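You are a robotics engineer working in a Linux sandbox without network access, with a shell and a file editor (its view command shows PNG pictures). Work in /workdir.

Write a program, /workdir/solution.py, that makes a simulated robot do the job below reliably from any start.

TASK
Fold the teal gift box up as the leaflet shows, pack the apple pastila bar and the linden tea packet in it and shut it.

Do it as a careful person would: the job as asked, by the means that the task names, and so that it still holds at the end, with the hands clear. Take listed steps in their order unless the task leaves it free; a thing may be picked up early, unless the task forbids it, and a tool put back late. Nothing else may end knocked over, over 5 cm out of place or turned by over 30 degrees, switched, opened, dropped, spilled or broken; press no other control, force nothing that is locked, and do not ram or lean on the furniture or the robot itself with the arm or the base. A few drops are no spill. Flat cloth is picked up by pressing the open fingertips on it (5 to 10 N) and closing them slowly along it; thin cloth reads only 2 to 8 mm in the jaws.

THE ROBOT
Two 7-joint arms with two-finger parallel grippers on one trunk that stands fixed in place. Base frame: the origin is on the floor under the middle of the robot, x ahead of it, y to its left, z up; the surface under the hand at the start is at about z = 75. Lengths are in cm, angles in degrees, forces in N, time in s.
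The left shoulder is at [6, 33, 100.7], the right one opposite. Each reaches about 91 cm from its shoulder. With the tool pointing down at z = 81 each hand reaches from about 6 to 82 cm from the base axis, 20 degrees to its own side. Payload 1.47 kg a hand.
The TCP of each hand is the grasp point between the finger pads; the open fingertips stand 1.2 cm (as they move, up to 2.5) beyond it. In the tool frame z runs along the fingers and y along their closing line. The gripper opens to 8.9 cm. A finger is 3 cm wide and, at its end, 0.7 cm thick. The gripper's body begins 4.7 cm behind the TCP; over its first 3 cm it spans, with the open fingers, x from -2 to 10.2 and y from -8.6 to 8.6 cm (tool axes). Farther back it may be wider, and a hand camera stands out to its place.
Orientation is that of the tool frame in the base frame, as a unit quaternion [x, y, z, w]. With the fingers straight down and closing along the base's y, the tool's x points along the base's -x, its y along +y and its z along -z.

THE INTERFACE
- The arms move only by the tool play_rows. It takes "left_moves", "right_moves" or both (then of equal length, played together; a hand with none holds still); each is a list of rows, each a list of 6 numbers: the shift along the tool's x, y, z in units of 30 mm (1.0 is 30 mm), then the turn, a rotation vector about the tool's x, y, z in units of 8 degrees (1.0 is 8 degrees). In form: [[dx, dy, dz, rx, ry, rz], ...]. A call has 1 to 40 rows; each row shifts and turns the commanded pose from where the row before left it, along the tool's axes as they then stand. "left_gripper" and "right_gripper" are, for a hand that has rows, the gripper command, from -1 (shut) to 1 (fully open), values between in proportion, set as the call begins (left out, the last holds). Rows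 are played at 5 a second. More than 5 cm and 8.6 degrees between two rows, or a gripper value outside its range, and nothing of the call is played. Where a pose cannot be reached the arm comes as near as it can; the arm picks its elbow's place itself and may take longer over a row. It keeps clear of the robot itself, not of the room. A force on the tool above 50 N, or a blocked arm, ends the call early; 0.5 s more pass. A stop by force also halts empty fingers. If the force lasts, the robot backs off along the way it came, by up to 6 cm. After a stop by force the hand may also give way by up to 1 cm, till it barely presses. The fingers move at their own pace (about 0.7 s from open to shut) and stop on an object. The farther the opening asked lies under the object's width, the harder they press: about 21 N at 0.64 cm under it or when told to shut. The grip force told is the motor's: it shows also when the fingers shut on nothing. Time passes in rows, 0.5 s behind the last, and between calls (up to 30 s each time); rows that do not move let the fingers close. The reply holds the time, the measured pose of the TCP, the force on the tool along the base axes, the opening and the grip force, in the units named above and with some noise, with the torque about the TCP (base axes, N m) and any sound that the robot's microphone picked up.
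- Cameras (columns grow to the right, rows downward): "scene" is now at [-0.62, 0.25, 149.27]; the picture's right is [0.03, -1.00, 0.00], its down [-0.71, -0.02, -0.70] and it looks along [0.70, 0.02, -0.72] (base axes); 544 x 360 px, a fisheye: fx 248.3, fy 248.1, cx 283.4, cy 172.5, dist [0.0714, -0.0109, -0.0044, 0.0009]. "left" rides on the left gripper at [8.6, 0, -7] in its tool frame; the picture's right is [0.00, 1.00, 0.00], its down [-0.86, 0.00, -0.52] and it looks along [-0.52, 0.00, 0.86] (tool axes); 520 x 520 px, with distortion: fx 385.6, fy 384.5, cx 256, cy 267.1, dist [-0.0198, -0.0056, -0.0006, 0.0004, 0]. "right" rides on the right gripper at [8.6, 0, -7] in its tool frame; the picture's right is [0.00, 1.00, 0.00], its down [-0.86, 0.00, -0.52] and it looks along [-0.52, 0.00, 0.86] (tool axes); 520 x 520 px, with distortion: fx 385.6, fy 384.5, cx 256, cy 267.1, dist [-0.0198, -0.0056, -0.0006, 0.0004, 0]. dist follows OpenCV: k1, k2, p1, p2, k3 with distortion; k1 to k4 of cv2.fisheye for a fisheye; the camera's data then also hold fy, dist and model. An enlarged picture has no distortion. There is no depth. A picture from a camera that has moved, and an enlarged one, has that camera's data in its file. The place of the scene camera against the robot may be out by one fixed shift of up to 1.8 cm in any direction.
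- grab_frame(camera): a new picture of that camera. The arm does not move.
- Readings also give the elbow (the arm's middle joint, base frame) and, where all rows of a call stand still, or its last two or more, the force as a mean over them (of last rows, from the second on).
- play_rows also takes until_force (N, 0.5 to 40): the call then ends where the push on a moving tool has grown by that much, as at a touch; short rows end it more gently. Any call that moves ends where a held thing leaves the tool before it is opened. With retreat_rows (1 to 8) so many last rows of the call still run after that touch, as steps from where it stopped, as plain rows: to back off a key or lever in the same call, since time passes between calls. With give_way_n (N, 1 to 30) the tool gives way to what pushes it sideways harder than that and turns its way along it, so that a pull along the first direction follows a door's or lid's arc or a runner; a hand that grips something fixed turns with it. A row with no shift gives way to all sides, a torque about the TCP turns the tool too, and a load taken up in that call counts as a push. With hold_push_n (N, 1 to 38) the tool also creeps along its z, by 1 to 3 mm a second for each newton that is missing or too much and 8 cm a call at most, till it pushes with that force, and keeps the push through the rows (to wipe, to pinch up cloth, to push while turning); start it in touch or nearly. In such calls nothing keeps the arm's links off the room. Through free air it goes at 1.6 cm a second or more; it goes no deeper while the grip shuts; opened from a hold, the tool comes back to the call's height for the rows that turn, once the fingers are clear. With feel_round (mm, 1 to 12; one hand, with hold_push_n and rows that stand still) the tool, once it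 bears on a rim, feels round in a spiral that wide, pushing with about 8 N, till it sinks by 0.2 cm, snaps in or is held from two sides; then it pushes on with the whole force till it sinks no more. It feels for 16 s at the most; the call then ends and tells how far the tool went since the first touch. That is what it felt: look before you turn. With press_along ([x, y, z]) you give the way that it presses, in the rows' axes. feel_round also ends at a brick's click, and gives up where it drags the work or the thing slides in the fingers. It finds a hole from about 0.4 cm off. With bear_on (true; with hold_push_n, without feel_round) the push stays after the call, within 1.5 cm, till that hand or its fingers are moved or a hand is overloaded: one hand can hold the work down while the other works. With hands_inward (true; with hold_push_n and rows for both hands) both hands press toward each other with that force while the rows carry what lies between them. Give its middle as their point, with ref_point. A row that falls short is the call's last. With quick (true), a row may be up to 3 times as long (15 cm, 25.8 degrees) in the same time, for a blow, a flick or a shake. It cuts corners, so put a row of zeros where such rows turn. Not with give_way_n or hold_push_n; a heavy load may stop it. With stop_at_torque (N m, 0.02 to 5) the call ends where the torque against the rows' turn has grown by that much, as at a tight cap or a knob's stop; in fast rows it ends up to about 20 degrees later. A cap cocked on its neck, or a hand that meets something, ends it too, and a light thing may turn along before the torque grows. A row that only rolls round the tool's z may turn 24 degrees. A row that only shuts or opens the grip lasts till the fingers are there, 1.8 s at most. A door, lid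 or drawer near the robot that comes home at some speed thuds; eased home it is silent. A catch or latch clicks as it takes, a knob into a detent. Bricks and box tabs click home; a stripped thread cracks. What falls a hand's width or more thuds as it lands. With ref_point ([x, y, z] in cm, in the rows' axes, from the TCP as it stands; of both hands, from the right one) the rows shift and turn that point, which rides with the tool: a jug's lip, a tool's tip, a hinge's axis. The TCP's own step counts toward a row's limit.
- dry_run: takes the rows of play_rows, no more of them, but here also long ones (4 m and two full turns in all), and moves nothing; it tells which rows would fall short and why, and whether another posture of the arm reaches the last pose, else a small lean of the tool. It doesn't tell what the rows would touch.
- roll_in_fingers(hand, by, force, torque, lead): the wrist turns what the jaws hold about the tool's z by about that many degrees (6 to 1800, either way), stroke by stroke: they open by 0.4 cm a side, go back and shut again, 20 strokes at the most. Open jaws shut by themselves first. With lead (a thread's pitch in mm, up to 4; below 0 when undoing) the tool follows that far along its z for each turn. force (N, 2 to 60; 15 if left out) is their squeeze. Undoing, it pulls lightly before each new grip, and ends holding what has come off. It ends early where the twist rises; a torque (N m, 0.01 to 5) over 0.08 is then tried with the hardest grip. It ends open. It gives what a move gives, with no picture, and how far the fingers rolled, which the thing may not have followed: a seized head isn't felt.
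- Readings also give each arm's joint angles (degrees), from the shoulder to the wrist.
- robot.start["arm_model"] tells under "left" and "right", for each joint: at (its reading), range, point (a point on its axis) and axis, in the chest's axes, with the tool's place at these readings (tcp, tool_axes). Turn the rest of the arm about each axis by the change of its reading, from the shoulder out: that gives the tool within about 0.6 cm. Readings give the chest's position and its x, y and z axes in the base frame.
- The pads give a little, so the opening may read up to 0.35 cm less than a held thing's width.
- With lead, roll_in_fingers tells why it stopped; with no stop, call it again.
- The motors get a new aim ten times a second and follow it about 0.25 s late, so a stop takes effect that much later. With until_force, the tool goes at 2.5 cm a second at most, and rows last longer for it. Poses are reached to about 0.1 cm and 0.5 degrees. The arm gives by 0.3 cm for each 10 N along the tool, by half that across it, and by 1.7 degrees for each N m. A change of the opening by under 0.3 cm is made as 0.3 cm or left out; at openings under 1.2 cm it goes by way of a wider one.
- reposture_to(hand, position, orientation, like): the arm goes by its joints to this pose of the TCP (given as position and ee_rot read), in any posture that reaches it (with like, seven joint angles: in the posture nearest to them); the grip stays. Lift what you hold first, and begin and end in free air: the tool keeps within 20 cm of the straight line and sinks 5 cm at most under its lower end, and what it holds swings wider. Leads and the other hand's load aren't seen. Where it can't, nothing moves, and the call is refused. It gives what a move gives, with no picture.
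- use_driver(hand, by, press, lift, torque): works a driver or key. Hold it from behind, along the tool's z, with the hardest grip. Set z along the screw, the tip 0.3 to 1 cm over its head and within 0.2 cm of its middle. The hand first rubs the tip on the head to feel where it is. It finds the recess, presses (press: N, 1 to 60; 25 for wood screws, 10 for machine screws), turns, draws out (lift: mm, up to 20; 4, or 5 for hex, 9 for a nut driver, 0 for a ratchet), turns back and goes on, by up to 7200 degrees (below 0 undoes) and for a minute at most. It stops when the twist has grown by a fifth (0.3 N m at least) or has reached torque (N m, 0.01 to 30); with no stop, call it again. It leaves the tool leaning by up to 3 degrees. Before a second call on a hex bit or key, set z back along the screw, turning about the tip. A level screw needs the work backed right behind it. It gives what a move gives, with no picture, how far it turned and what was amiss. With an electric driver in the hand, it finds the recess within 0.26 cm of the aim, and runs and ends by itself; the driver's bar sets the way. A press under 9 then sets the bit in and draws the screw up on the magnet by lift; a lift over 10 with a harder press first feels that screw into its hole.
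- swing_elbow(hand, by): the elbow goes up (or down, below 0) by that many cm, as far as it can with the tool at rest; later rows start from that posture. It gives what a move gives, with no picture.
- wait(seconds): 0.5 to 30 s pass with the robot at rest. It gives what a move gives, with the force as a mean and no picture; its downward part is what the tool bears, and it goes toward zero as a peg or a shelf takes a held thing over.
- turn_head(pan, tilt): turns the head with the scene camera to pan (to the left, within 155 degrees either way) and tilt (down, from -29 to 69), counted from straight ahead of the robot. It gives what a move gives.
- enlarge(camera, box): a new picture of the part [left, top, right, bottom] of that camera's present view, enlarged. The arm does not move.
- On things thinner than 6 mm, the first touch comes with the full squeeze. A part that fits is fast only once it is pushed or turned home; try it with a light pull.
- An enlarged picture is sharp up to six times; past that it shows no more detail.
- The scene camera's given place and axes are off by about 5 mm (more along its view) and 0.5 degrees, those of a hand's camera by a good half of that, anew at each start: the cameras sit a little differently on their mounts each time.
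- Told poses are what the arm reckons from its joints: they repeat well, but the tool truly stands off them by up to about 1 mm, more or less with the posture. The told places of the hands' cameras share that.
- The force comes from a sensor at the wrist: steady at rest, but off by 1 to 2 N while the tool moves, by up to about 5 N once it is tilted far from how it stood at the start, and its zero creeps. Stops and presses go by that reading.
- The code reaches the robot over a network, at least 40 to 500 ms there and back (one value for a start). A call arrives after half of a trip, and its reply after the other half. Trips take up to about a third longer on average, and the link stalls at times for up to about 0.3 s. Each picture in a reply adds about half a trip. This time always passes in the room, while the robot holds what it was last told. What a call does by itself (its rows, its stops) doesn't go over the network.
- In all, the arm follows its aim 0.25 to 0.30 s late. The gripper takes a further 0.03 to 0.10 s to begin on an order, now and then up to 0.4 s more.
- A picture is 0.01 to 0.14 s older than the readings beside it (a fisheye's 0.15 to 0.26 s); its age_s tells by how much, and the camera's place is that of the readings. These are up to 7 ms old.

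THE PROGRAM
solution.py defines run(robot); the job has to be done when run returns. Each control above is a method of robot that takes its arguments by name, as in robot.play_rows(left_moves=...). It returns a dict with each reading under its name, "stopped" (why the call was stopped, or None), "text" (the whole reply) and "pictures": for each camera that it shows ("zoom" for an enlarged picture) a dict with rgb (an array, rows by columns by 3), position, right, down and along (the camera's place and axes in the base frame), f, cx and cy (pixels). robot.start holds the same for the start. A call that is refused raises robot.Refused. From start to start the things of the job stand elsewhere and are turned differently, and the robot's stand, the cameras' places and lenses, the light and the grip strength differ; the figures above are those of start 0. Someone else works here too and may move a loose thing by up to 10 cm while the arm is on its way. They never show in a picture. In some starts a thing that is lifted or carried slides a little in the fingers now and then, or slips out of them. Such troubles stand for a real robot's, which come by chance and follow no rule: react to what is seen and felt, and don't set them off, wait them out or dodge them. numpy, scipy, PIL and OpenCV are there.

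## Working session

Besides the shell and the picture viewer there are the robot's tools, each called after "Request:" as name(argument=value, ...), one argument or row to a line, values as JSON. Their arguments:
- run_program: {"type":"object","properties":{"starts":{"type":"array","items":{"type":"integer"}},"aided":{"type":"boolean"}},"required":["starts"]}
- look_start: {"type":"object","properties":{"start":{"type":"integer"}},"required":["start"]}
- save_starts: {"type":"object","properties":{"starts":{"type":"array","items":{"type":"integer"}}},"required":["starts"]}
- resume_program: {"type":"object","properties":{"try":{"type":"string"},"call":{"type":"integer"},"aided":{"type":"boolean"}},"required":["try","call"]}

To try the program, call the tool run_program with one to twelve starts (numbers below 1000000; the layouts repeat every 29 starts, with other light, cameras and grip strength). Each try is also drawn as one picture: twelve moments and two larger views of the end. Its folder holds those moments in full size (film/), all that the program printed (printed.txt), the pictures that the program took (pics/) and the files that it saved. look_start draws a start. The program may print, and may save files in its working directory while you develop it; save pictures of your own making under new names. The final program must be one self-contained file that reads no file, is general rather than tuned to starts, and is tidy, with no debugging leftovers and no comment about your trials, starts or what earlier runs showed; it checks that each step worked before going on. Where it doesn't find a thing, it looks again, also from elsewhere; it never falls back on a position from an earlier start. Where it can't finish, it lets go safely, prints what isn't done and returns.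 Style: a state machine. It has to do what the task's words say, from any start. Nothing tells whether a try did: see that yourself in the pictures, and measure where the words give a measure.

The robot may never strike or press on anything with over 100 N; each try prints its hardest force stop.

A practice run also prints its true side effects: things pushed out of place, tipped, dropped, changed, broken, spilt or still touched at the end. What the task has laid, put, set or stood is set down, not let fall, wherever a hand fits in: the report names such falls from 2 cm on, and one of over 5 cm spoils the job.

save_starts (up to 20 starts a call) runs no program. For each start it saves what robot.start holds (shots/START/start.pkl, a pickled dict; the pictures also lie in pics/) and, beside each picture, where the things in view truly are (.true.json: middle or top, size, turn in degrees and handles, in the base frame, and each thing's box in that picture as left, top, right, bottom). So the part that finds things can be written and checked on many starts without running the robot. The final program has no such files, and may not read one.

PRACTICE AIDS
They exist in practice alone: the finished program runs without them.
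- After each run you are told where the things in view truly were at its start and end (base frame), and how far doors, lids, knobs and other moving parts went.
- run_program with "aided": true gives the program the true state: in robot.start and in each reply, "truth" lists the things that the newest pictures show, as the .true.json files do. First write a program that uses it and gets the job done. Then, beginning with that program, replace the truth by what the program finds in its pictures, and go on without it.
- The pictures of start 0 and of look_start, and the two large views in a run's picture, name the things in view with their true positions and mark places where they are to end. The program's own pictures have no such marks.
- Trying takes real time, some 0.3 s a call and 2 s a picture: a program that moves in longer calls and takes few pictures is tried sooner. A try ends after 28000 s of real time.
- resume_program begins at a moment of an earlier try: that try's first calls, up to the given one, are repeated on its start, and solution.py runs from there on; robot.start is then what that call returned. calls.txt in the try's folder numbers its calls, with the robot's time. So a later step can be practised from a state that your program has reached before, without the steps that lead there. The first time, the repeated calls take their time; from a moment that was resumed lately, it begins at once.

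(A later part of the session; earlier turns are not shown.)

```bash
cd /workdir; cat src/c_vision.py src/d_arms.py
```

```text
# ---------------------------------------------------------------- vision

TEAL_LEVEL = 0.42
LENS_ERRORS = {camera: [(camera, i) for i in range(6)] for camera in ("scene", LEFT, RIGHT)}


class View:
    """A picture, its camera and its colour classes.

    The state holds six corrections for each camera, along and about the axes of its mount.
    """

    def __init__(self, picture, camera="scene", mount=np.eye(3)):
        self.camera, self.mount = camera, mount
        self.position = np.array(picture["position"], float)
        self.axes = np.array([picture[k] for k in ("right", "down", "along")], float).T
        self.focal = np.array([picture["f"], picture.get("fy", picture["f"])])
        self.centre = np.array([picture["cx"], picture["cy"]])
        self.dist, self.fisheye = picture.get("dist"), picture.get("model") == "fisheye"
        self.rgb = cv2.GaussianBlur(np.asarray(picture["rgb"], np.float32), (0, 0), 0.7)
        r, g, b = cv2.split(self.rgb)
        cool, blue = np.log((g + 8) / (r + 8)), np.log((b + 8) / (g + 8))
        self.teal = cool - np.abs(blue)
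        self.sharp_teal = g - r - np.abs(b - g)
        table = (cool > 0.12) & (blue > 0.02) & (self.teal < TEAL_LEVEL) & (g > 40)
        table_cool, table_blue = (np.median(c[table]) if table.any() else 0.3 for c in (cool, blue))
        near = (np.abs(cool - table_cool - 0.05) < 0.2) & (np.abs(blue - table_blue) < 0.13)
        self.table = np.float32(near & (self.teal < TEAL_LEVEL))
        self.teal_over_table = np.float32(self.teal > TEAL_LEVEL) - self.table
        self.pale = np.float32((cool + blue < table_cool + table_blue - 0.25) & (g > 80))
        self.colours = {"red": np.float32((cool < -0.4) & (cool < blue)),
                        "yellow": np.float32((blue < -0.4) & (cool > -0.4))}

    def eye(self, state):
        fix = np.array([state[k] for k in LENS_ERRORS[self.camera]])
        return self.position + self.mount @ fix[:3], from_rotvec(self.mount @ fix[3:]) @ self.axes

    def project(self, points, state):
        position, axes = self.eye(state)
        local = (points - position) @ axes
        xy, z, k = local[..., :2], local[..., 2:], self.dist
        if self.fisheye:
            r = np.linalg.norm(xy, axis=-1, keepdims=True) + 1e-9
            t = np.arctan2(r, z)
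            xy = xy / r * t * np.polyval([*k[3::-1], 1], t * t)
        else:
            xy = xy / np.maximum(z, 1e-3)
            if k is not None:
                r2 = np.minimum((xy * xy).sum(-1, keepdims=True), 2)
                p = np.array([k[3], k[2]])
                xy = xy * (np.polyval([k[4], k[1], k[0], 1], r2) + 2 * (xy @ p)[..., None]) + r2 * p
        return self.centre + self.focal * xy

    def scale(self, point, state):
        """Pixels to the cm near a point."""
        return self.focal[0] / np.linalg.norm(point - self.eye(state)[0])


def sample(image, pixels):
    pixels = np.float32(pixels)
    return cv2.remap(image, pixels[..., 0], pixels[..., 1], cv2.INTER_LINEAR)


class Edges:
    """The points of the model's rim at which a view should show teal ending."""

    def __init__(self, view, state):
        self.view = view
        placed, eye = placements(state), view.eye(state)[0]
        faces, parts = [], []
        for index, (name, panel) in enumerate(PANELS.items()):
            axes, shift = placed[name]
            local_eye = (eye - shift) @ axes
            face = np.sign(local_eye[2]) * HALF_CARD * UP
            faces.append((axes, shift, local_eye, HALF_CARD + face[2]))
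            sight = local_eye - panel.rim
            sight /= np.linalg.norm(sight, axis=1)[:, None]
            striped = panel.rim_is_cut & ((sight * panel.rim_normals).sum(1) > 0.4)
            rim = panel.rim + face
            parts.append((np.full(len(rim), index), rim, rim @ axes.T + shift,
                          panel.rim_normals @ axes.T, striped, np.abs(sight[:, 2]) > 0.15))
        owner, local, points, normals, striped, usable = map(np.concatenate, zip(*parts))
        for index, (panel, (axes, shift, local_eye, level)) in enumerate(zip(PANELS.values(), faces)):
            for offset in (-0.25, 0.3):
                rays = (points + offset * normals - shift) @ axes - local_eye
                depth = (level - local_eye[2]) / (rays[:, 2] + 1e-12)
                hits = (local_eye + rays * depth[:, None]) @ panel.normals.T - panel.offsets
                met = (hits.max(1) < 0.1) & (depth > 0) & (owner != index)
                usable &= ~(met & (depth < 0.996 if offset < 0 else (depth < 1.002) | ~striped))
        self.owner, self.local = owner[usable], local[usable]
        points, normals = points[usable], normals[usable]
        self.pixels = view.project(points, state)
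        outward = view.project(points + 0.1 * normals, state) - self.pixels
        turns = np.array([axes[:, 2] for axes, *_ in faces])[self.owner]
        along = view.project(points + 0.1 * np.cross(normals, turns), state) - self.pixels
        across = along[:, ::-1] * [1, -1] / (np.linalg.norm(along, axis=1)[:, None] + 1e-9)
        self.across = across * np.sign((across * outward).sum(1))[:, None]
        self.scale = view.scale(placed["floor"][1], state)

    def search(self, reach):
        """Finds where the teal ends, within reach cm of each point."""
        margin = int(0.7 * self.scale) + 2
        half = int(reach * self.scale) + 2
        steps = np.arange(-half - 4, half + margin + 1)
        line = self.pixels[:, None] + steps[None, :, None] * self.across[:, None]
        sharp, teal, table = (sample(i, line) for i in (self.view.sharp_teal, self.view.teal, self.view.table))
        teal = teal > TEAL_LEVEL

        def part(values, by):
            return values[:, 4 + by:2 * half + 5 + by]

        before, drop, after = (part(sharp, k - 1) - part(sharp, k + 1) for k in (-1, 0, 1))
        ends = part(teal, -2) & part(teal, -4) & ~(part(teal, 1) & part(teal, 2))
        open_beyond = (part(table, margin) > 0.5) | part(teal, margin)
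        good = ends & open_beyond & (drop >= before) & (drop > after) & (drop > 10)
        offsets = np.arange(-half, half + 1)
        rows, best = np.arange(len(line)), np.where(good, np.abs(offsets), 1e9).argmin(1)
        a, b, c = before[rows, best], drop[rows, best], after[rows, best]
        self.found = good[rows, best]
        self.gap = offsets[best] + np.clip(0.5 * (a - c) / np.minimum(a - 2 * b + c, -1e-6), -0.5, 0.5)
        clear = (part(table, 0) > 0.5) | part(teal, 0)
        self.unhidden = self.found | (clear.mean(1) > 0.6)
        return self

    def misfit(self, state, placed):
        """How many cm each found edge lies from the model's."""
        axes, shifts = (np.array(v)[self.owner] for v in zip(*placed.values()))
        pixels = self.view.project(np.einsum("nij,nj->ni", axes, self.local) + shifts, state)
        return ((((pixels - self.pixels) * self.across).sum(1) - self.gap) / self.scale)[self.found]

    def score(self):
        """Grows with each point that lies on an edge of the picture, and falls with each that plainly does not."""
        nearness = self.found * np.exp(-(self.gap / self.scale / 0.3) ** 2)
        return (nearness - 0.5 * (1 - nearness) * self.unhidden).sum()

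    def support(self, names=None):
        """How many points of the panels lie on an edge of the picture, and how many are in plain sight."""
        mine = np.isin(self.owner, [i for i, name in enumerate(PANELS) if names is None or name in names])
        return (mine & self.found & (np.abs(self.gap) < 0.2 * self.scale)).sum(), (mine & self.unhidden).sum()


def fit(views, state, spread, reaches=(1.5, 1.0, 0.6, 0.4, 0.3, 0.3)):
    """Moves the entries of the state that spread names till the model's edges meet the views'."""
    keys, prior = list(spread), state
    sigma = np.array([spread[k] for k in keys])
    for reach in reaches:
        edges = [Edges(view, state).search(reach) for view in views]

        def misfits(trial):
            placed = placements(trial)
            return np.concatenate([e.misfit(trial, placed) for e in edges])

        errors = misfits(state)
        slopes = np.array([misfits({**state, k: state[k] + 0.01}) - errors for k in keys]).T / 0.01
        drift = np.array([state[k] - prior[k] for k in keys])
        step = np.zeros(len(keys))
        for _ in range(6):
            weights = 1 / (1 + ((errors + slopes @ step) / (0.25 * reach)) ** 2) ** 2 / 0.12 ** 2
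            normal = slopes.T @ (slopes * weights[:, None]) + np.diag(sigma ** -2.0)
            step = -np.linalg.solve(normal, slopes.T @ (weights * errors) + drift / sigma ** 2)
        state = {**state, **{k: state[k] + d for k, d in zip(keys, step)}}
    return state


def merit(view, state):
    """How well the model's rim and its silhouette suit a view; for choosing among states that differ widely."""
    silhouette = np.zeros(view.teal.shape, np.float32)
    for outline in outlines(state):
        cv2.fillConvexPoly(silhouette, np.int32(view.project(outline, state).round()), 1)
    edges = Edges(view, state).search(0.6)
    return edges.score() + 0.6 * (silhouette * view.teal_over_table).sum() / edges.scale ** 2


def agreement(view, state, names=None):
    """The share of the model's rim in plain sight that lies on edges of the picture."""
    on_edge, in_sight = Edges(view, state).search(0.4).support(names)
    return on_edge / max(in_sight, 40 if names is None else 10)


class Plan:
    """A square of a level plane as a view shows it, rectified: columns along x, rows along y."""

    def __init__(self, view, state, centre, half, pitch):
        self.eye, self.level, self.pitch = view.eye(state)[0], centre[2], pitch
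        steps = pitch * np.arange(-round(half / pitch), round(half / pitch) + 1)
        self.points = centre + np.dstack([*np.meshgrid(steps, steps), np.zeros((len(steps),) * 2)])
        self.origin = self.points[0, 0, :2]
        self.pixels = view.project(self.points, state)

    def image(self, layer):
        return sample(layer, self.pixels)

    def cast(self, points):
        """Where on the plane the points appear."""
        rays = points - self.eye
        return (self.eye + rays * (self.level - self.eye[2]) / rays[:, 2:])[:, :2]

    def cells(self, points):
        return np.int32(np.round((points[..., :2] - self.origin) / self.pitch))


def match_box(view, state, turns, reach):
    """Slides and turns the model's silhouette to where it best covers the teal."""
    centre = box_frame(state)[0]
    plan, window = Plan(view, state, centre, 32 + reach, 0.5), Plan(view, state, centre, 32, 0.5)
    image = plan.image(view.teal_over_table)
    matches = []
    for turn in turns:
        trial = {**state, "yaw": state["yaw"] + turn}
        stencil = np.zeros(window.points.shape[:2], np.float32)
        for outline in outlines(trial):
            cv2.fillConvexPoly(stencil, window.cells(window.cast(outline)), 1)
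        scores = cv2.matchTemplate(image, 2 * stencil - cv2.dilate(stencil, np.ones((9, 9))), cv2.TM_CCORR)
        _, score, _, cell = cv2.minMaxLoc(scores)
        x, y = centre[:2] + 0.5 * np.array(cell) - reach
        matches.append((score, {**trial, "x": x, "y": y}))
    return max(matches, key=lambda match: match[0])[1]


def match_packet(view, state, packet, centre, half):
    """The x, y and yaw of the patch whose outline is most like the packet's, or None.

    Patches are tried in the packet's colour alone, and together with its label and any glare.
    """
    plan = Plan(view, state, centre + UP * packet.size[2] / 2, half, 0.15)
    coloured, pale = (plan.image(layer) > 0.5 for layer in (view.colours[packet.colour], view.pale))
    bearings, area = np.array(cos_sin(np.arange(0, 360, 7.5))), packet.size[:2].prod() / plan.pitch ** 2

    def misfit(p, hull):
        outline = plan.cast(packet.corners(p[0], p[1], centre[2], p[2]))
        return (outline @ bearings).max(0) - (hull @ bearings).max(0)

    matches = []
    for mask in (coloured, coloured | pale):
        count, labels = cv2.connectedComponents(cv2.morphologyEx(np.uint8(mask), cv2.MORPH_CLOSE, np.ones((7, 7))))
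        for label in np.flatnonzero(np.bincount(labels[coloured], minlength=count) > 0.15 * area):
            cells = cv2.convexHull(np.argwhere(labels.T == label))[:, 0]
            if 0.7 < cv2.contourArea(cells) / area < 2.2:
                hull = plan.origin + plan.pitch * cells
                matches += [least_squares(misfit, [*hull.mean(0), yaw], args=[hull]) for yaw in (10, 70, 130)]
    best = min(matches, key=lambda match: match.cost, default=None)
    return best.x if best is not None and np.sqrt(np.mean(best.fun ** 2)) < 0.4 else None


# ---------------------------------------------------------------- the arms

FULL_WIDTH = 8.9
HAND_CAMERA, HAND_SIGHT = np.array([8.6, 0, -7]), unit([-0.52, 0, 0.86])
UPRIGHT = [-15, -35, -10, 135, -5, 75, -20]  # joint angles with the elbow high over the shoulder
BALL = 1.42 * UP  # the middle of the rounded end that the shut fingers make, in the tool frame


def fingertip(width=0.0):
    """The point between the fingertips, in the tool frame."""
    return (np.sqrt(5.5 ** 2 - (width / 2 - 0.9) ** 2) - 3.0) * UP


def pad_tip(axes, toward, width):
    """The end of the pad of the finger that lies toward a direction, in the tool frame."""
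    return fingertip(width) + np.sign(axes[:, 1] @ toward) * width / 2 * EY


def pointing(along, camera):
    """Tool axes with the fingers along a direction and the camera on a given side."""
    z = unit(along)
    x = unit(camera - z * (camera @ z))
    return np.column_stack([x, np.cross(z, x), z])


def leaning(lean, camera):
    """Tool axes with the fingers down and the hand leaning toward x and y by a pair of angles."""
    return pointing(-np.tan(np.radians(vec(lean))) - UP, camera)


def posed(point, axes, local=fingertip()):
    """The pose that puts a point of the tool frame at a place."""
    return vec(point) - axes @ local, axes


class Chain:
    """The kinematics of one arm."""

    def __init__(self, start, hand):
        model = start["arm_model"][hand]
        chest, origin = np.array(start["chest axes"]).T, np.array(start["chest position"])
        self.at, self.range = np.array(model["at"]), np.array(model["range"])
        self.points = np.array(model["point"]) @ chest.T + origin
        self.axes = [unit(chest @ axis) for axis in model["axis"]]
        self.tool = chest @ model["tcp"] + origin, chest @ np.array(model["tool_axes"]).T

    def solve(self, pose, joints):
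        """Joint angles near the given ones for a pose, and how far they miss it."""
        for _ in range(60):
            link, pivots, axes = (np.zeros(3), np.eye(3)), [], []
            for point, axis, change in zip(self.points, self.axes, joints - self.at):
                pivots.append(link[0] + link[1] @ point)
                axes.append(link[1] @ axis)
                link = turned(link, pivots[-1], axes[-1], change)
            tool = compose(link, self.tool)
            error = np.r_[pose[0] - tool[0], 20 * np.radians(rotvec(pose[1] @ tool[1].T))]
            if np.abs(error).max() < 0.02:
                break
            slopes = np.r_[np.cross(axes, tool[0] - pivots).T, 20 * np.array(axes).T]
            step = np.degrees(slopes.T @ np.linalg.solve(slopes @ slopes.T + 2 * np.eye(6), error))
            joints = joints + step * min(1, 15 / np.abs(step).max())
            joints[:6] = np.clip(joints[:6], self.range[:6, 0] + 3, self.range[:6, 1] - 3)
        return joints, np.abs(error).max()


class Arms:
    """Moves the hands through poses of the base frame and keeps the latest readings."""

    def __init__(self, robot):
        self.robot, self.reading, self.clicks = robot, robot.start, 0
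        self.chains = {hand: Chain(robot.start, hand) for hand in SIDE}
        self.aim = {hand: self.pose(hand) for hand in SIDE}

    def call(self, control, **arguments):
        reply = getattr(self.robot, control)(**arguments)
        if "left_position" in reply:
            self.reading = reply
        self.clicks += str(reply.get("heard")).count("click")
        return reply

    def pose(self, hand):
        axes = Rotation.from_quat(self.reading[hand + "_ee_rot"]).as_matrix()
        return np.array(self.reading[hand + "_position"], float), axes

    def force(self, hand):
        return np.array(self.reading.get(hand + "_mean force", self.reading[hand + "_ft_force"]))

    def width(self, hand):
        return self.reading[hand + "_gripper_width"]

    def joints(self, hand):
        return np.array(self.reading[hand + "_joint angles"], float)

    def reaches(self, hand, pose):
        """Whether the arm gets to a pose with a little to spare."""
        outward = unit(pose[0] - self.chains[hand].points[0])
        return self.chains[hand].solve(shifted(pose, 1.5 * outward), self.joints(hand))[1] < 0.05

    def subdivide(self, ways, step, turn):
        """Cuts the hands' ways into equally many poses that lie at most a row apart."""
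        last, poses = {hand: self.aim[hand] for hand in ways}, {hand: [] for hand in ways}
        for i in range(max(map(len, ways.values()))):
            goals = {hand: way[min(i, len(way) - 1)] for hand, way in ways.items()}
            legs = {hand: (goal[0] - last[hand][0], rotvec(last[hand][1].T @ goal[1]))
                    for hand, goal in goals.items()}
            count = int(max(max(np.linalg.norm(shift) / step, np.linalg.norm(twist) / turn)
                            for shift, twist in legs.values()) - 1e-6) + 1
            for hand, (shift, twist) in legs.items():
                poses[hand] += [(last[hand][0] + t * shift, last[hand][1] @ from_rotvec(t * twist))
                                for t in np.arange(1, count + 1) / count]
            last = goals
        return poses

    def play(self, ways, width=None, step=3.0, turn=7.0, still=0, carrying=False, **options):
        """Takes each hand through its poses. Tells whether an expected touch ended the move.

        Card that slides off shut fingers stops a move as a lost load does; unless carrying, the move goes on.
        """
        poses = self.subdivide(ways, step, turn)
        poses = {hand: way + way[-1:] * still for hand, way in poses.items()}
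        while any(poses.values()):
            for hand, way in poses.items():
                steps = map(relative, [self.aim[hand], *way], way[:40])
                options[hand + "_moves"] = [[*map(float, np.r_[p / 3, rotvec(r) / 8])] for p, r in steps]
                if width is not None:
                    options[hand + "_gripper"] = min(1.0, 2 * width / FULL_WIDTH - 1)
            reply = self.call("play_rows", **options)
            short = "out of reach" in reply["text"]
            for hand, way in poses.items():
                goal = way[:40][-1]
                lost = reply["stopped"] or short or "hold_push_n" in options
                self.aim[hand] = self.pose(hand) if lost else goal
                if short and np.linalg.norm(self.pose(hand)[0] - goal[0]) > 2:
                    raise Failed(f"the {hand} hand fell short of its aim")
            if not reply["stopped"]:
                poses = {hand: way[40:] for hand, way in poses.items()}
            elif "until_force" in options and "as was asked" in reply["text"]:
                return True
            elif "left the tool" not in reply["text"]:
                raise Failed(f"the move was stopped: {reply['stopped']}")
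            elif carrying:
                raise Failed("the load slipped out of the fingers")
            elif "hold_push_n" in options:
                break
            else:
                row = int(re.search(r"stopped in row (\d+)", reply["text"]).group(1))
                rest = {hand: way[min(row, len(way) - 1):] for hand, way in poses.items()}
                poses = self.subdivide(rest, step, turn)
        return False

    def route(self, hand, goal):
        """A straight way to a pose, rolling the way round that the wrist's last joint allows."""
        start = self.aim[hand]
        bend = np.cross(start[1][:, 2], goal[1][:, 2])
        angle = np.degrees(np.arctan2(np.linalg.norm(bend), start[1][:, 2] @ goal[1][:, 2]))
        swing = bend / (np.linalg.norm(bend) + 1e-12) * angle
        short = rotvec((from_rotvec(swing) @ start[1]).T @ goal[1])[2]
        ways = []
        for roll in (short, short - np.copysign(360, short)):
            count = int(max(np.hypot(roll, angle) / 7.5, np.linalg.norm(goal[0] - start[0]) / 4)) + 1
            way = [(start[0] + t * (goal[0] - start[0]), from_rotvec(t * swing) @ start[1] @ spin(UP, t * roll))
                   for t in np.arange(1, count + 1) / count]
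            joints, excess = self.joints(hand), 0
            for pose in way[2::3] + way[-1:]:
                joints = self.chains[hand].solve(pose, joints)[0]
                excess = max(excess, abs(joints[6]) - 168)
            if excess <= 0:
                return way
            ways.append((excess, way))
        return min(ways, key=lambda way: way[0])[1]

    def travel(self, goals, width=None, **options):
        self.play({hand: self.route(hand, goal) for hand, goal in goals.items()}, width, 4.5, 8.2, **options)

    def raise_elbow(self, hand):
        with suppress(self.robot.Refused):
            self.call("swing_elbow", hand=hand, by=30)

    def straighten(self, hand):
        """Brings an arm in free air back to its upright posture, in which it has the most room."""
        if abs(self.joints(hand)[0] - UPRIGHT[0]) > 25:
            self.raise_elbow(hand)
        if abs(self.joints(hand)[0]) > 90:
            with suppress(self.robot.Refused):
                self.call("reposture_to", hand=hand, position=self.reading[hand + "_position"],
                          orientation=self.reading[hand + "_ee_rot"], like=UPRIGHT)
            self.aim[hand] = self.pose(hand)

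    def shift(self, hand, by):
        """Shifts a hand, whatever it was aimed at, and takes where it ends as its aim."""
        self.play({hand: [shifted(self.aim[hand], by)]}, step=2.5, still=1)
        self.aim[hand] = self.pose(hand)

    def grip(self, hands, width):
        self.play({hand: [self.aim[hand]] for hand in hands}, width, still=3)

    def press(self, hand, force, rows=6, **options):
        """Pushes straight down on what lies just under the fingers."""
        down = [*map(float, -self.aim[hand][1][2])]
        self.play({hand: [self.aim[hand]]}, still=rows, hold_push_n=force, press_along=down, **options)

    def wait(self, seconds):
        self.call("wait", seconds=seconds)
```

```bash
cd /workdir; cat src/e_eyes.py src/f_poses.py src/g_bench.py
```

```text
# ---------------------------------------------------------------- looking

TABLE_HEIGHT = 75.0
WORK_AREA = np.array([58.0, 0.0, TABLE_HEIGHT])
HEAD_TILT = 52
FRONT_FACE = 1.9  # by so much the table's blue front seems to lengthen its top


def parked(hand, state):
    """Where a hand waits, out of the way and out of the head's view of the work."""
    return np.array([34, 48 * SIDE[hand], state["z"] + 27]), leaning((0, 0), EX)


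class Eyes:
    """Takes pictures and keeps the model of the box."""

    def __init__(self, arms):
        self.arms, self.scene = arms, None
        self.box = dict.fromkeys([*PANELS, *sum(LENS_ERRORS.values(), []), "yaw"], 0.0)
        self.box.update(zip("xyz", WORK_AREA))
        self.doubts = {("scene", 2): 2}  # what may be off besides the box's place, and by about how much

    def face(self, pan=0):
        self.arms.call("turn_head", pan=pan, tilt=HEAD_TILT)
        self.arms.wait(0.5)
        self.glance()

    def glance(self):
        self.scene = View(self.arms.call("grab_frame", camera="scene")["pictures"]["scene"])

    def zoom(self, point, half):
        """A close view from the head of what lies within half cm of a point."""
        rows, columns = self.scene.rgb.shape[:2]
        radius = min(half * self.scene.scale(point, self.box), rows / 2 - 1)
        centre = np.clip(self.scene.project(point, self.box), radius, [columns - radius, rows - radius])
        box = [int(v) for v in np.r_[centre - radius, centre + radius]]
        return View(self.arms.call("enlarge", camera="scene", box=box)["pictures"]["zoom"])

    def zoom_on(self, state, half=25):
        rims = np.concatenate(outlines(state))
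        return self.zoom((rims.min(0) + rims.max(0)) / 2, half)

    def from_hand(self, hand):
        picture = self.arms.call("grab_frame", camera=hand)["pictures"][hand]
        return View(picture, hand, self.arms.pose(hand)[1])

    def view_from_above(self, hand, target, camera=EX, lean=25, distance=46):
        """Takes a hand to where its camera looks at a point, and takes a picture."""
        axes = leaning(-lean * camera, camera)
        self.arms.travel({hand: posed(target - distance * axes @ HAND_SIGHT, axes, HAND_CAMERA)}, FULL_WIDTH, still=3)
        return self.from_hand(hand)

    def estimate(self, guess, folds, slack=8):
        """Looks at the box. Gives the state near a guess that fits best, how well it does, and the view.

        Each named fold comes with the angle that it should have, or with a range of those that it may have.
        """
        ranges = {name: angles for name, angles in folds.items() if isinstance(angles, range)}
        guess = {**guess, **{name: angle for name, angle in folds.items() if name not in ranges}}
        view, place = self.zoom_on(guess), {"x": 0.7, "y": 0.7, "yaw": 2}

        def settle(state):
            for _ in range(min(len(ranges), 2)):
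                state = fit([view], state, place)
                for name, angles in ranges.items():
                    state = max(({**state, name: angle} for angle in angles), key=partial(merit, view))
            return fit([view], state, {**place, **self.doubts, **dict.fromkeys(folds, slack)})

        state = settle(guess)
        if agreement(view, state) < 0.7:
            state = max(state, settle(match_box(view, state, range(-40, 41, 4), 12)), key=partial(merit, view))
        return state, agreement(view, state), view

    def find_box(self, folds):
        """Looks for the box all over the table, and turns the head if it is not found."""
        for pan in (0, 25, -25):
            self.face(pan)
            guess = match_box(self.scene, self.box, range(0, 360, 4), 40)
            spread = {"x": 3, "y": 3, "yaw": 5, **self.doubts}
            guess = fit([self.zoom_on(guess, 30)], guess, spread, (2.5, 1.5, 1.0, 0.6, 0.4))
            state, share, _ = self.estimate(guess, folds)
            if share > 0.55:
                self.box = state
                if pan:
                    self.face()
                return
        raise Failed("the box is not to be seen")

    def calibrate(self, hand):
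        """Sets the head's camera right by the flat blank, seen from three sides by a hand's."""
        target = compose(box_frame(self.box), (4 * EY, np.eye(3)))[0]
        side = SIDE[hand] * EY
        views = [self.view_from_above(hand, target, camera, lean)
                 for camera, lean in ((side, 5), (EX, 25), (-side, 35))]
        self.arms.travel({hand: parked(hand, self.box)})
        head_view = self.zoom(target, 30)
        loose, reaches = {"x": 3, "y": 3, "yaw": 3}, (3, 2, 1, 0.5)
        by_head, state = fit([head_view], self.box, loose, reaches), fit(views, self.box, loose, reaches)
        if apart(by_head, self.box) > 0.8:
            raise Failed("the flat box moved while it was looked at")
        for key, error in zip("xy", LENS_ERRORS["scene"]):
            state[error] += state[key] - by_head[key]
        spread = {**loose, "z": 0.5, **dict(zip(LENS_ERRORS["scene"], [1.5] * 3 + [0.5] * 3)),
                  **dict.fromkeys(LENS_ERRORS[hand], 0.3)}
        state = fit([*views, head_view], state, spread, (1, 0.6, 0.4, 0.3, 0.3, 0.3))
        if min(agreement(view, state) for view in (*views, head_view)) < 0.6:
            raise Failed("the views of the flat box do not agree")
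        self.box, self.doubts = state, {}

    def on_table(self, point):
        return vec([*point[:2], self.box["z"]])

    def map_table(self):
        """A plan of the table, and where on it nothing but the box stands."""
        self.glance()
        plan = Plan(self.scene, self.box, self.on_table(WORK_AREA), 70, 1.0)
        top = np.uint8(plan.image(np.maximum(self.scene.table, self.scene.teal > TEAL_LEVEL)) > 0.5)
        return plan, cv2.morphologyEx(top, cv2.MORPH_CLOSE, np.ones((3, 3)))

    def find_table_edge(self):
        plan, top = self.map_table()
        column, row = plan.cells(box_frame(self.box)[0])
        return self.box["x"] - np.median(top[row - 20:row + 21, column::-1].argmin(1)) + FRONT_FACE

    def find_packet(self, packet, view, centre, half):
        """Notes where a view shows a packet near a point, and at that point's level. Tells whether it does."""
        found = match_packet(view, self.box, packet, centre, half)
        if found is not None:
            packet.place, packet.yaw = vec([*found[:2], centre[2]]), found[2]
        return found is not None

    def off_middle(self, packet, view, level):
        """How far along the box from its middle a view shows the top of a packet that lies that way, or None."""
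        origin, axes = box_frame(self.box)
        plan = Plan(view, self.box, origin + (level + packet.size[2]) * UP, 10, 0.05)
        coloured = np.uint8(plan.image(view.colours[packet.colour]) > 0.5)
        patch = cv2.morphologyEx(coloured, cv2.MORPH_OPEN, np.ones((5, 5)))
        x, y, _ = ((plan.points[patch > 0] - origin) @ axes).T
        x = x[(np.abs(x) < SIDE_X) & (np.abs(y) < WALL_Y)]
        ends = np.percentile(x, [0.5, 99.5]) if len(x) else np.zeros(2)
        return ends.mean() if abs(np.ptp(ends) - packet.size[0]) < 0.5 else None

    def seek_packet(self, packet):
        """Looks for a packet where it last was, then all over the table, then through the hands' cameras."""
        last = [] if packet.place is None else [self.on_table(packet.place)]
        spots = [self.on_table(WORK_AREA + y * EY) for y in (35, -35, 0, 60, -60)]
        for spot in last + spots:
            if self.find_packet(packet, self.zoom(spot, 25), spot, 35):
                return
        for spot in last + spots[:3]:
            hand = LEFT if spot[1] > 0 else RIGHT
            found = self.find_packet(packet, self.view_from_above(hand, spot), spot, 35)
            self.arms.travel({hand: parked(hand, self.box)})
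            if found:
                return
        raise Failed(f"the {packet.name} is not to be seen")


# ---------------------------------------------------------------- hand poses in the box frame

FRONT_HINGE = np.array([0, -WALL_Y, HALF_CARD])
BACK_HINGE = np.array([0, WALL_Y, HALF_CARD])
LID_HINGE = np.array([0, WALL_Y, 6.46])
SCOOP_WIDTH, PINCH_WIDTH, SADDLE_WIDTH = 6.2, 5.2, 4.3


def sweep(pose_for, *stops):
    """The poses for arguments that run through some stops in small steps."""
    stops = np.array(stops, float).reshape(len(stops), -1)
    return [pose_for(*arguments) for start, end in zip(stops, stops[1:])
            for arguments in np.linspace(start, end, int(np.abs(end - start).max() / 7) + 2)[1:]]


def by_pad(point, toward, lean, camera, width):
    """Open jaws that lean toward a direction, with the tip of the finger on that side at a point."""
    axes = leaning(lean * toward, camera)
    return posed(point, axes, pad_tip(axes, toward, width))


def by_front_edge(x, lean, camera, angle=0, drop=0.0, gap=0.0, width=3.5):
    """The outer pad at a gap from the front wall's edge, its lowest point by drop under that edge.

    The hand leans along the wall, away from its camera.
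    """
    axes = spin(np.cross(camera, UP), lean) @ leaning((0, -5), camera)
    point = FRONT_HINGE + x * EX + FRONT_HEIGHT * ray(-EY, angle) - gap * EY
    return posed(point + (1.5 * cos_sin(lean)[1] - drop) * UP, axes, pad_tip(axes, -EY, width))


def on_front_wall(x, angle, lean, camera, height=3.9):
    """Jaws over the front wall as it stands at an angle, the hand leaning along the wall."""
    axes = spin(EX, 90 - angle) @ leaning((lean, 0), camera)
    return posed(FRONT_HINGE + x * EX + height * ray(-EY, angle), axes)


def behind_back_wall(radius, angle, lean, camera):
    """Shut fingers against the outside of the back wall as it stands at an angle."""
    point = BACK_HINGE + radius * ray(EY, angle) + 1.3 * ray(EY, angle - 90)
    return posed(point, leaning((0, lean), camera), BALL)


def by_ear(side, end, outward, inward, lean, height=1.4):
    """Shut fingers near an ear, counted from its hinge: along the wall, and into the box."""
    return posed((side * (8.5 + outward), end * (5.5 - inward), height), leaning((side * lean, 0), -EY))


def on_lid_corner(lid):
    """The left hand's jaws on a far corner of the lid. The lid's angle counts from level and wide open."""
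    along = ray(EY, lid)
    return posed(LID_HINGE + 4.9 * EX + 9.3 * along, pointing(-EX - along, EX - along))


def on_tuck_end(lid, fold):
    """The left hand's jaws on an end of the folded tuck flap."""
    along = ray(EY, lid + fold)
    point = LID_HINGE + 5 * EX + LID_LENGTH * ray(EY, lid) + 3.6 * along
    return posed(point, pointing(-EX - 0.7 * along[2] * along, along))


def wing_grip(side, lid, fold):
    """Jaws on a wing of the lid."""
    along, inward = ray(EY, lid), ray(EY, lid + 90)
    across = np.array(cos_sin(fold)) @ [side * EX, inward]
    c, s = cos_sin(55)
    point = LID_HINGE + side * LID_X * EX + 6 * along + 2.3 * across
    return posed(point, pointing(-c * across - s * along, s * across - c * along))


def wing_pinch(side, lid, x, gap=3.1, width=PINCH_WIDTH):
    """Jaws round the lid's side, the inner pad at a gap from the lid."""
    along, inward = ray(EY, lid), ray(EY, lid + 90)
    c, s = cos_sin(28)
    axes = pointing(-c * side * EX - s * along, s * side * EX - c * along)
    return posed(LID_HINGE + side * x * EX + 5.2 * along + gap * inward, axes, pad_tip(axes, inward, width))


def behind_tuck(lid, fold, radius):
    """The right hand's shut fingers against the outside of the tuck flap."""
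    point = LID_HINGE + LID_LENGTH * ray(EY, lid) + radius * ray(EY, lid + fold) + 1.3 * ray(EY, lid + fold - 90)
    return posed(point + EX, leaning((0, 10), -EX), BALL)


def astride_tuck(lid, fold, tilt=0):
    """The right hand's open jaws astride the tuck flap's crease, which keeps the flap folded."""
    skew = 15
    radius = (SADDLE_WIDTH - 0.36) * cos_sin(fold / 2 + skew)[1] / cos_sin(fold)[1]
    axes = spin(EX, -skew - tilt) @ pointing(ray(EY, lid + fold) - ray(EY, lid), -EX)
    point = LID_HINGE + (LID_LENGTH - radius) * ray(EY, lid) - HALF_CARD * ray(EY, lid + 90)
    return posed(point, axes, pad_tip(axes, EY, SADDLE_WIDTH))


def backstop(gap):
    """The left hand's shut fingers behind the back wall, so that the box cannot slide."""
    return posed((0, WALL_Y + 1.15 + gap, 3), pointing((-0.5, -0.55, -0.72), EX), BALL)


def glide(state, *stops):
    """The states that the box passes on its way through stops of x, y and yaw."""
    states = [state]
    for x, y, yaw in stops:
        start = states[-1]
        change = np.array([x - start["x"], y - start["y"], wrap(yaw - start["yaw"])])
        count = int(np.abs(change / [2, 2, 5]).max()) + 1
        states += [{**start, **{k: start[k] + d * i / count for k, d in zip(("x", "y", "yaw"), change)}}
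                   for i in range(1, count + 1)]
    return states[1:]


# ---------------------------------------------------------------- moves that the steps share

OVER_WALLS = 10.0  # the height at which fingertips carry a packet over the box
THINNEST = 0.12  # jaws that are open by less hold nothing


class Workbench:
    """Moves round the box. Poses are in the box frame unless said otherwise."""

    def __init__(self, robot):
        self.arms = Arms(robot)
        self.eyes = Eyes(self.arms)
        self.troubles = (Failed, robot.Refused)
        self.held = {}  # the packet in a hand

    @property
    def box(self):
        return self.eyes.box

    def in_base(self, pose):
        return compose(box_frame(self.box), pose)

    def in_box(self, points):
        origin, axes = box_frame(self.box)
        return (points - origin) @ axes

    def aim(self, hand):
        return relative(box_frame(self.box), self.arms.aim[hand])

    def where(self, hand, local=fingertip()):
        position, axes = self.arms.pose(hand)
        return self.in_box(position + axes @ local)

    def force(self, hand):
        return self.arms.force(hand) @ box_frame(self.box)[1]

    def look(self, folds=None, slack=8):
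        """Brings the model in step with the box, which has to be about where it was left."""
        expected = self.box
        state, share, view = self.eyes.estimate(expected, folds or {}, slack)
        if share < 0.4:
            raise Failed("the box does not look as it should")
        self.eyes.box = state
        if apart(state, expected) > 3:
            raise Failed("the box is not where it was left")
        return view

    def move(self, hand, *way, **options):
        return self.arms.play({hand: [self.in_base(pose) for pose in way]}, **options)

    def travel(self, hand, pose, width=None, **options):
        self.arms.travel({hand: self.in_base(pose)}, width, **options)

    def roll(self, hand, point, axis, angle, **options):
        """Turns a hand, with what it holds, about an axis."""
        steps = np.linspace(0, angle, int(abs(angle) / 6) + 2)[1:]
        self.move(hand, *[turned(self.aim(hand), point, axis, a) for a in steps], **options)

    def withdraw(self, hand, by):
        self.arms.shift(hand, -by * self.arms.aim[hand][1][:, 2])

    def release(self, hand, width=3.5, by=7):
        self.arms.grip([hand], width)
        self.withdraw(hand, by)

    def park(self, *hands):
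        self.arms.travel({hand: parked(hand, self.box) for hand in hands})
        for hand in hands:
            self.arms.straighten(hand)

    def reachable(self, hand, leans, pose_for):
        """The first of some leans with which a hand gets to a pose."""
        for lean in leans:
            if self.arms.reaches(hand, self.in_base(pose_for(lean))):
                return lean
        raise Failed(f"the box is out of the {hand} hand's reach")

    def check_grip(self, hand, least, most, thing):
        if not least <= self.arms.width(hand) <= most:
            raise Failed(f"the {hand} hand, {self.arms.width(hand):.1f} cm open, does not hold the {thing}")

    def reach(self, hand, thing, *way):
        """Moves a hand close by a thing that it is not meant to touch."""
        if self.move(hand, *way, step=2, until_force=10):
            raise Failed(f"a finger ran into the {thing}")

    def take_card(self, hand, pose, width, thing):
        """Comes to a standing piece of card along the fingers, looks once more, and grips it."""
        self.travel(hand, shifted(backed(pose, 5), 2 * UP), width)
        self.look()
        self.reach(hand, "box", backed(pose, 5), pose)
        self.arms.grip([hand], 0)
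        self.check_grip(hand, THINNEST, 0.8, thing)

    def take_front_wall(self, hand, x, lean, camera, angle=None, height=3.9):
        """Grips the front wall as a handle, and turns it to an angle if one is given."""
        self.take_card(hand, on_front_wall(x, self.box["front"], lean, camera, height), 4, "front wall")
        if angle is not None:
            self.move(hand, on_front_wall(x, angle, lean, camera, height), still=1)
            self.box["front"] = angle
        self.look({"front": self.box["front"]}, 3)

    def carry_box(self, hand, *stops):
        """Slides the box over the table by the wall that a hand holds."""
        grip, states = self.aim(hand), glide(self.box, *stops)
        try:
            self.arms.play({hand: [compose(box_frame(state), grip) for state in states]}, still=2, carrying=True)
        finally:
            position, axes = compose(self.arms.pose(hand), relative(grip, (np.zeros(3), np.eye(3))))
            self.box.update(x=position[0], y=position[1], yaw=np.degrees(np.arctan2(axes[1, 0], axes[0, 0])))
        self.check_grip(hand, THINNEST, 0.8, "front wall")

    def feel(self, hand, direction, force, stride, thing):
        """Steps along a direction till the hand pushes that way with about a force."""
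        for _ in range(12):
            felt = -self.force(hand) @ direction
            if felt > 0.8 * force:
                return
            step = stride if felt < 0.4 * force else 0.05 * (force - felt)
            self.move(hand, shifted(self.aim(hand), step * direction), step=0.2, still=2)
        raise Failed(f"{thing} was not felt")

    def hold_down(self, hand, pose, force):
        """Presses on the box from a pose just over it, and stays pressing."""
        self.move(hand, pose, step=2)
        self.arms.press(hand, force, bear_on=True)
        if self.force(hand)[2] < force / 3:
            raise Failed("the box is not held down")

    # -------- packets

    @staticmethod
    def grasp_pose(packet):
        """The pose, in the base frame, for taking a packet by its long sides."""
        along = spin(UP, wrap(packet.yaw, 180))[:, 0]
        return posed(packet.place + 0.55 * UP, leaning((0, 0), along), fingertip(packet.size[1]))

    def pick(self, packet):
        """Takes a packet up, and tells with which hand."""
        hand, width = LEFT if packet.place[1] > 0 else RIGHT, packet.size[1]
        for _ in range(4):
            expected = packet.place
            self.arms.travel({hand: shifted(self.grasp_pose(packet), 9 * UP)}, FULL_WIDTH, still=2)
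            if not self.eyes.find_packet(packet, self.eyes.from_hand(hand), expected, 20):
                view = self.eyes.view_from_above(hand, expected, distance=36)
                if not self.eyes.find_packet(packet, view, expected, 25):
                    raise Failed(f"the {packet.name} is not where it was")
            elif np.linalg.norm(packet.place - expected) < 1.5:
                break
        grasp = self.grasp_pose(packet)
        self.arms.travel({hand: shifted(grasp, 8 * UP)}, width + 2.5)
        if self.arms.play({hand: [grasp]}, step=1, until_force=6):
            raise Failed(f"a finger met something beside the {packet.name}")
        self.arms.grip([hand], width - 0.35)
        self.held[hand] = packet
        self.arms.play({hand: [shifted(grasp, 1.5 * UP)]}, step=1, still=1, carrying=True)
        self.check_packet(hand)
        return hand

    def holds_packet(self, hand):
        return hand in self.held and -0.25 < self.arms.width(hand) - self.held[hand].size[1] < 0.4

    def check_packet(self, hand):
        if not self.holds_packet(hand):
            raise Failed(f"the {hand} hand does not hold the {self.held[hand].name}")

    def lower(self, hand, level):
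        """Lowers a packet till it touches, and tells whether it has come down to a level over the table."""
        tip = fingertip(self.arms.width(hand))
        goal = shifted(self.arms.aim[hand], (level + 0.05 - self.where(hand, tip)[2]) * UP)
        self.arms.play({hand: [goal]}, step=0.25, until_force=4)
        return self.where(hand, tip)[2] < level + 2.5

    def leave_packet(self, hand):
        self.release(hand, self.held.pop(hand).size[1] + 1, 13)

    def let_go(self):
        """Puts back what a hand holds, frees both hands and takes them out of the way."""
        for hand in SIDE:
            self.arms.aim[hand] = self.arms.pose(hand)
        for hand in sorted(SIDE, key=lambda hand: -self.where(hand)[2]):
            for _ in range(2):
                try:
                    self.clear_hand(hand)
                    break
                except self.troubles as trouble:
                    print(f"The {hand} hand is not clear: {trouble}.")
                    self.arms.raise_elbow(hand)

    def clear_hand(self, hand):
        if self.holds_packet(hand):
            self.arms.shift(hand, (OVER_WALLS - self.where(hand)[2]) * UP)
            self.arms.travel({hand: shifted(self.grasp_pose(self.held[hand]), 9 * UP)})
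            self.lower(hand, 0)
            self.leave_packet(hand)
        self.held.pop(hand, None)
        if np.linalg.norm(self.arms.aim[hand][0] - parked(hand, self.box)[0]) > 3:
            width = self.arms.width(hand)
            self.release(hand, max(width + 2, 7) if width > THINNEST else 0, 9)
            self.arms.shift(hand, max(0, 20 - self.where(hand)[2]) * UP)
            self.park(hand)
```

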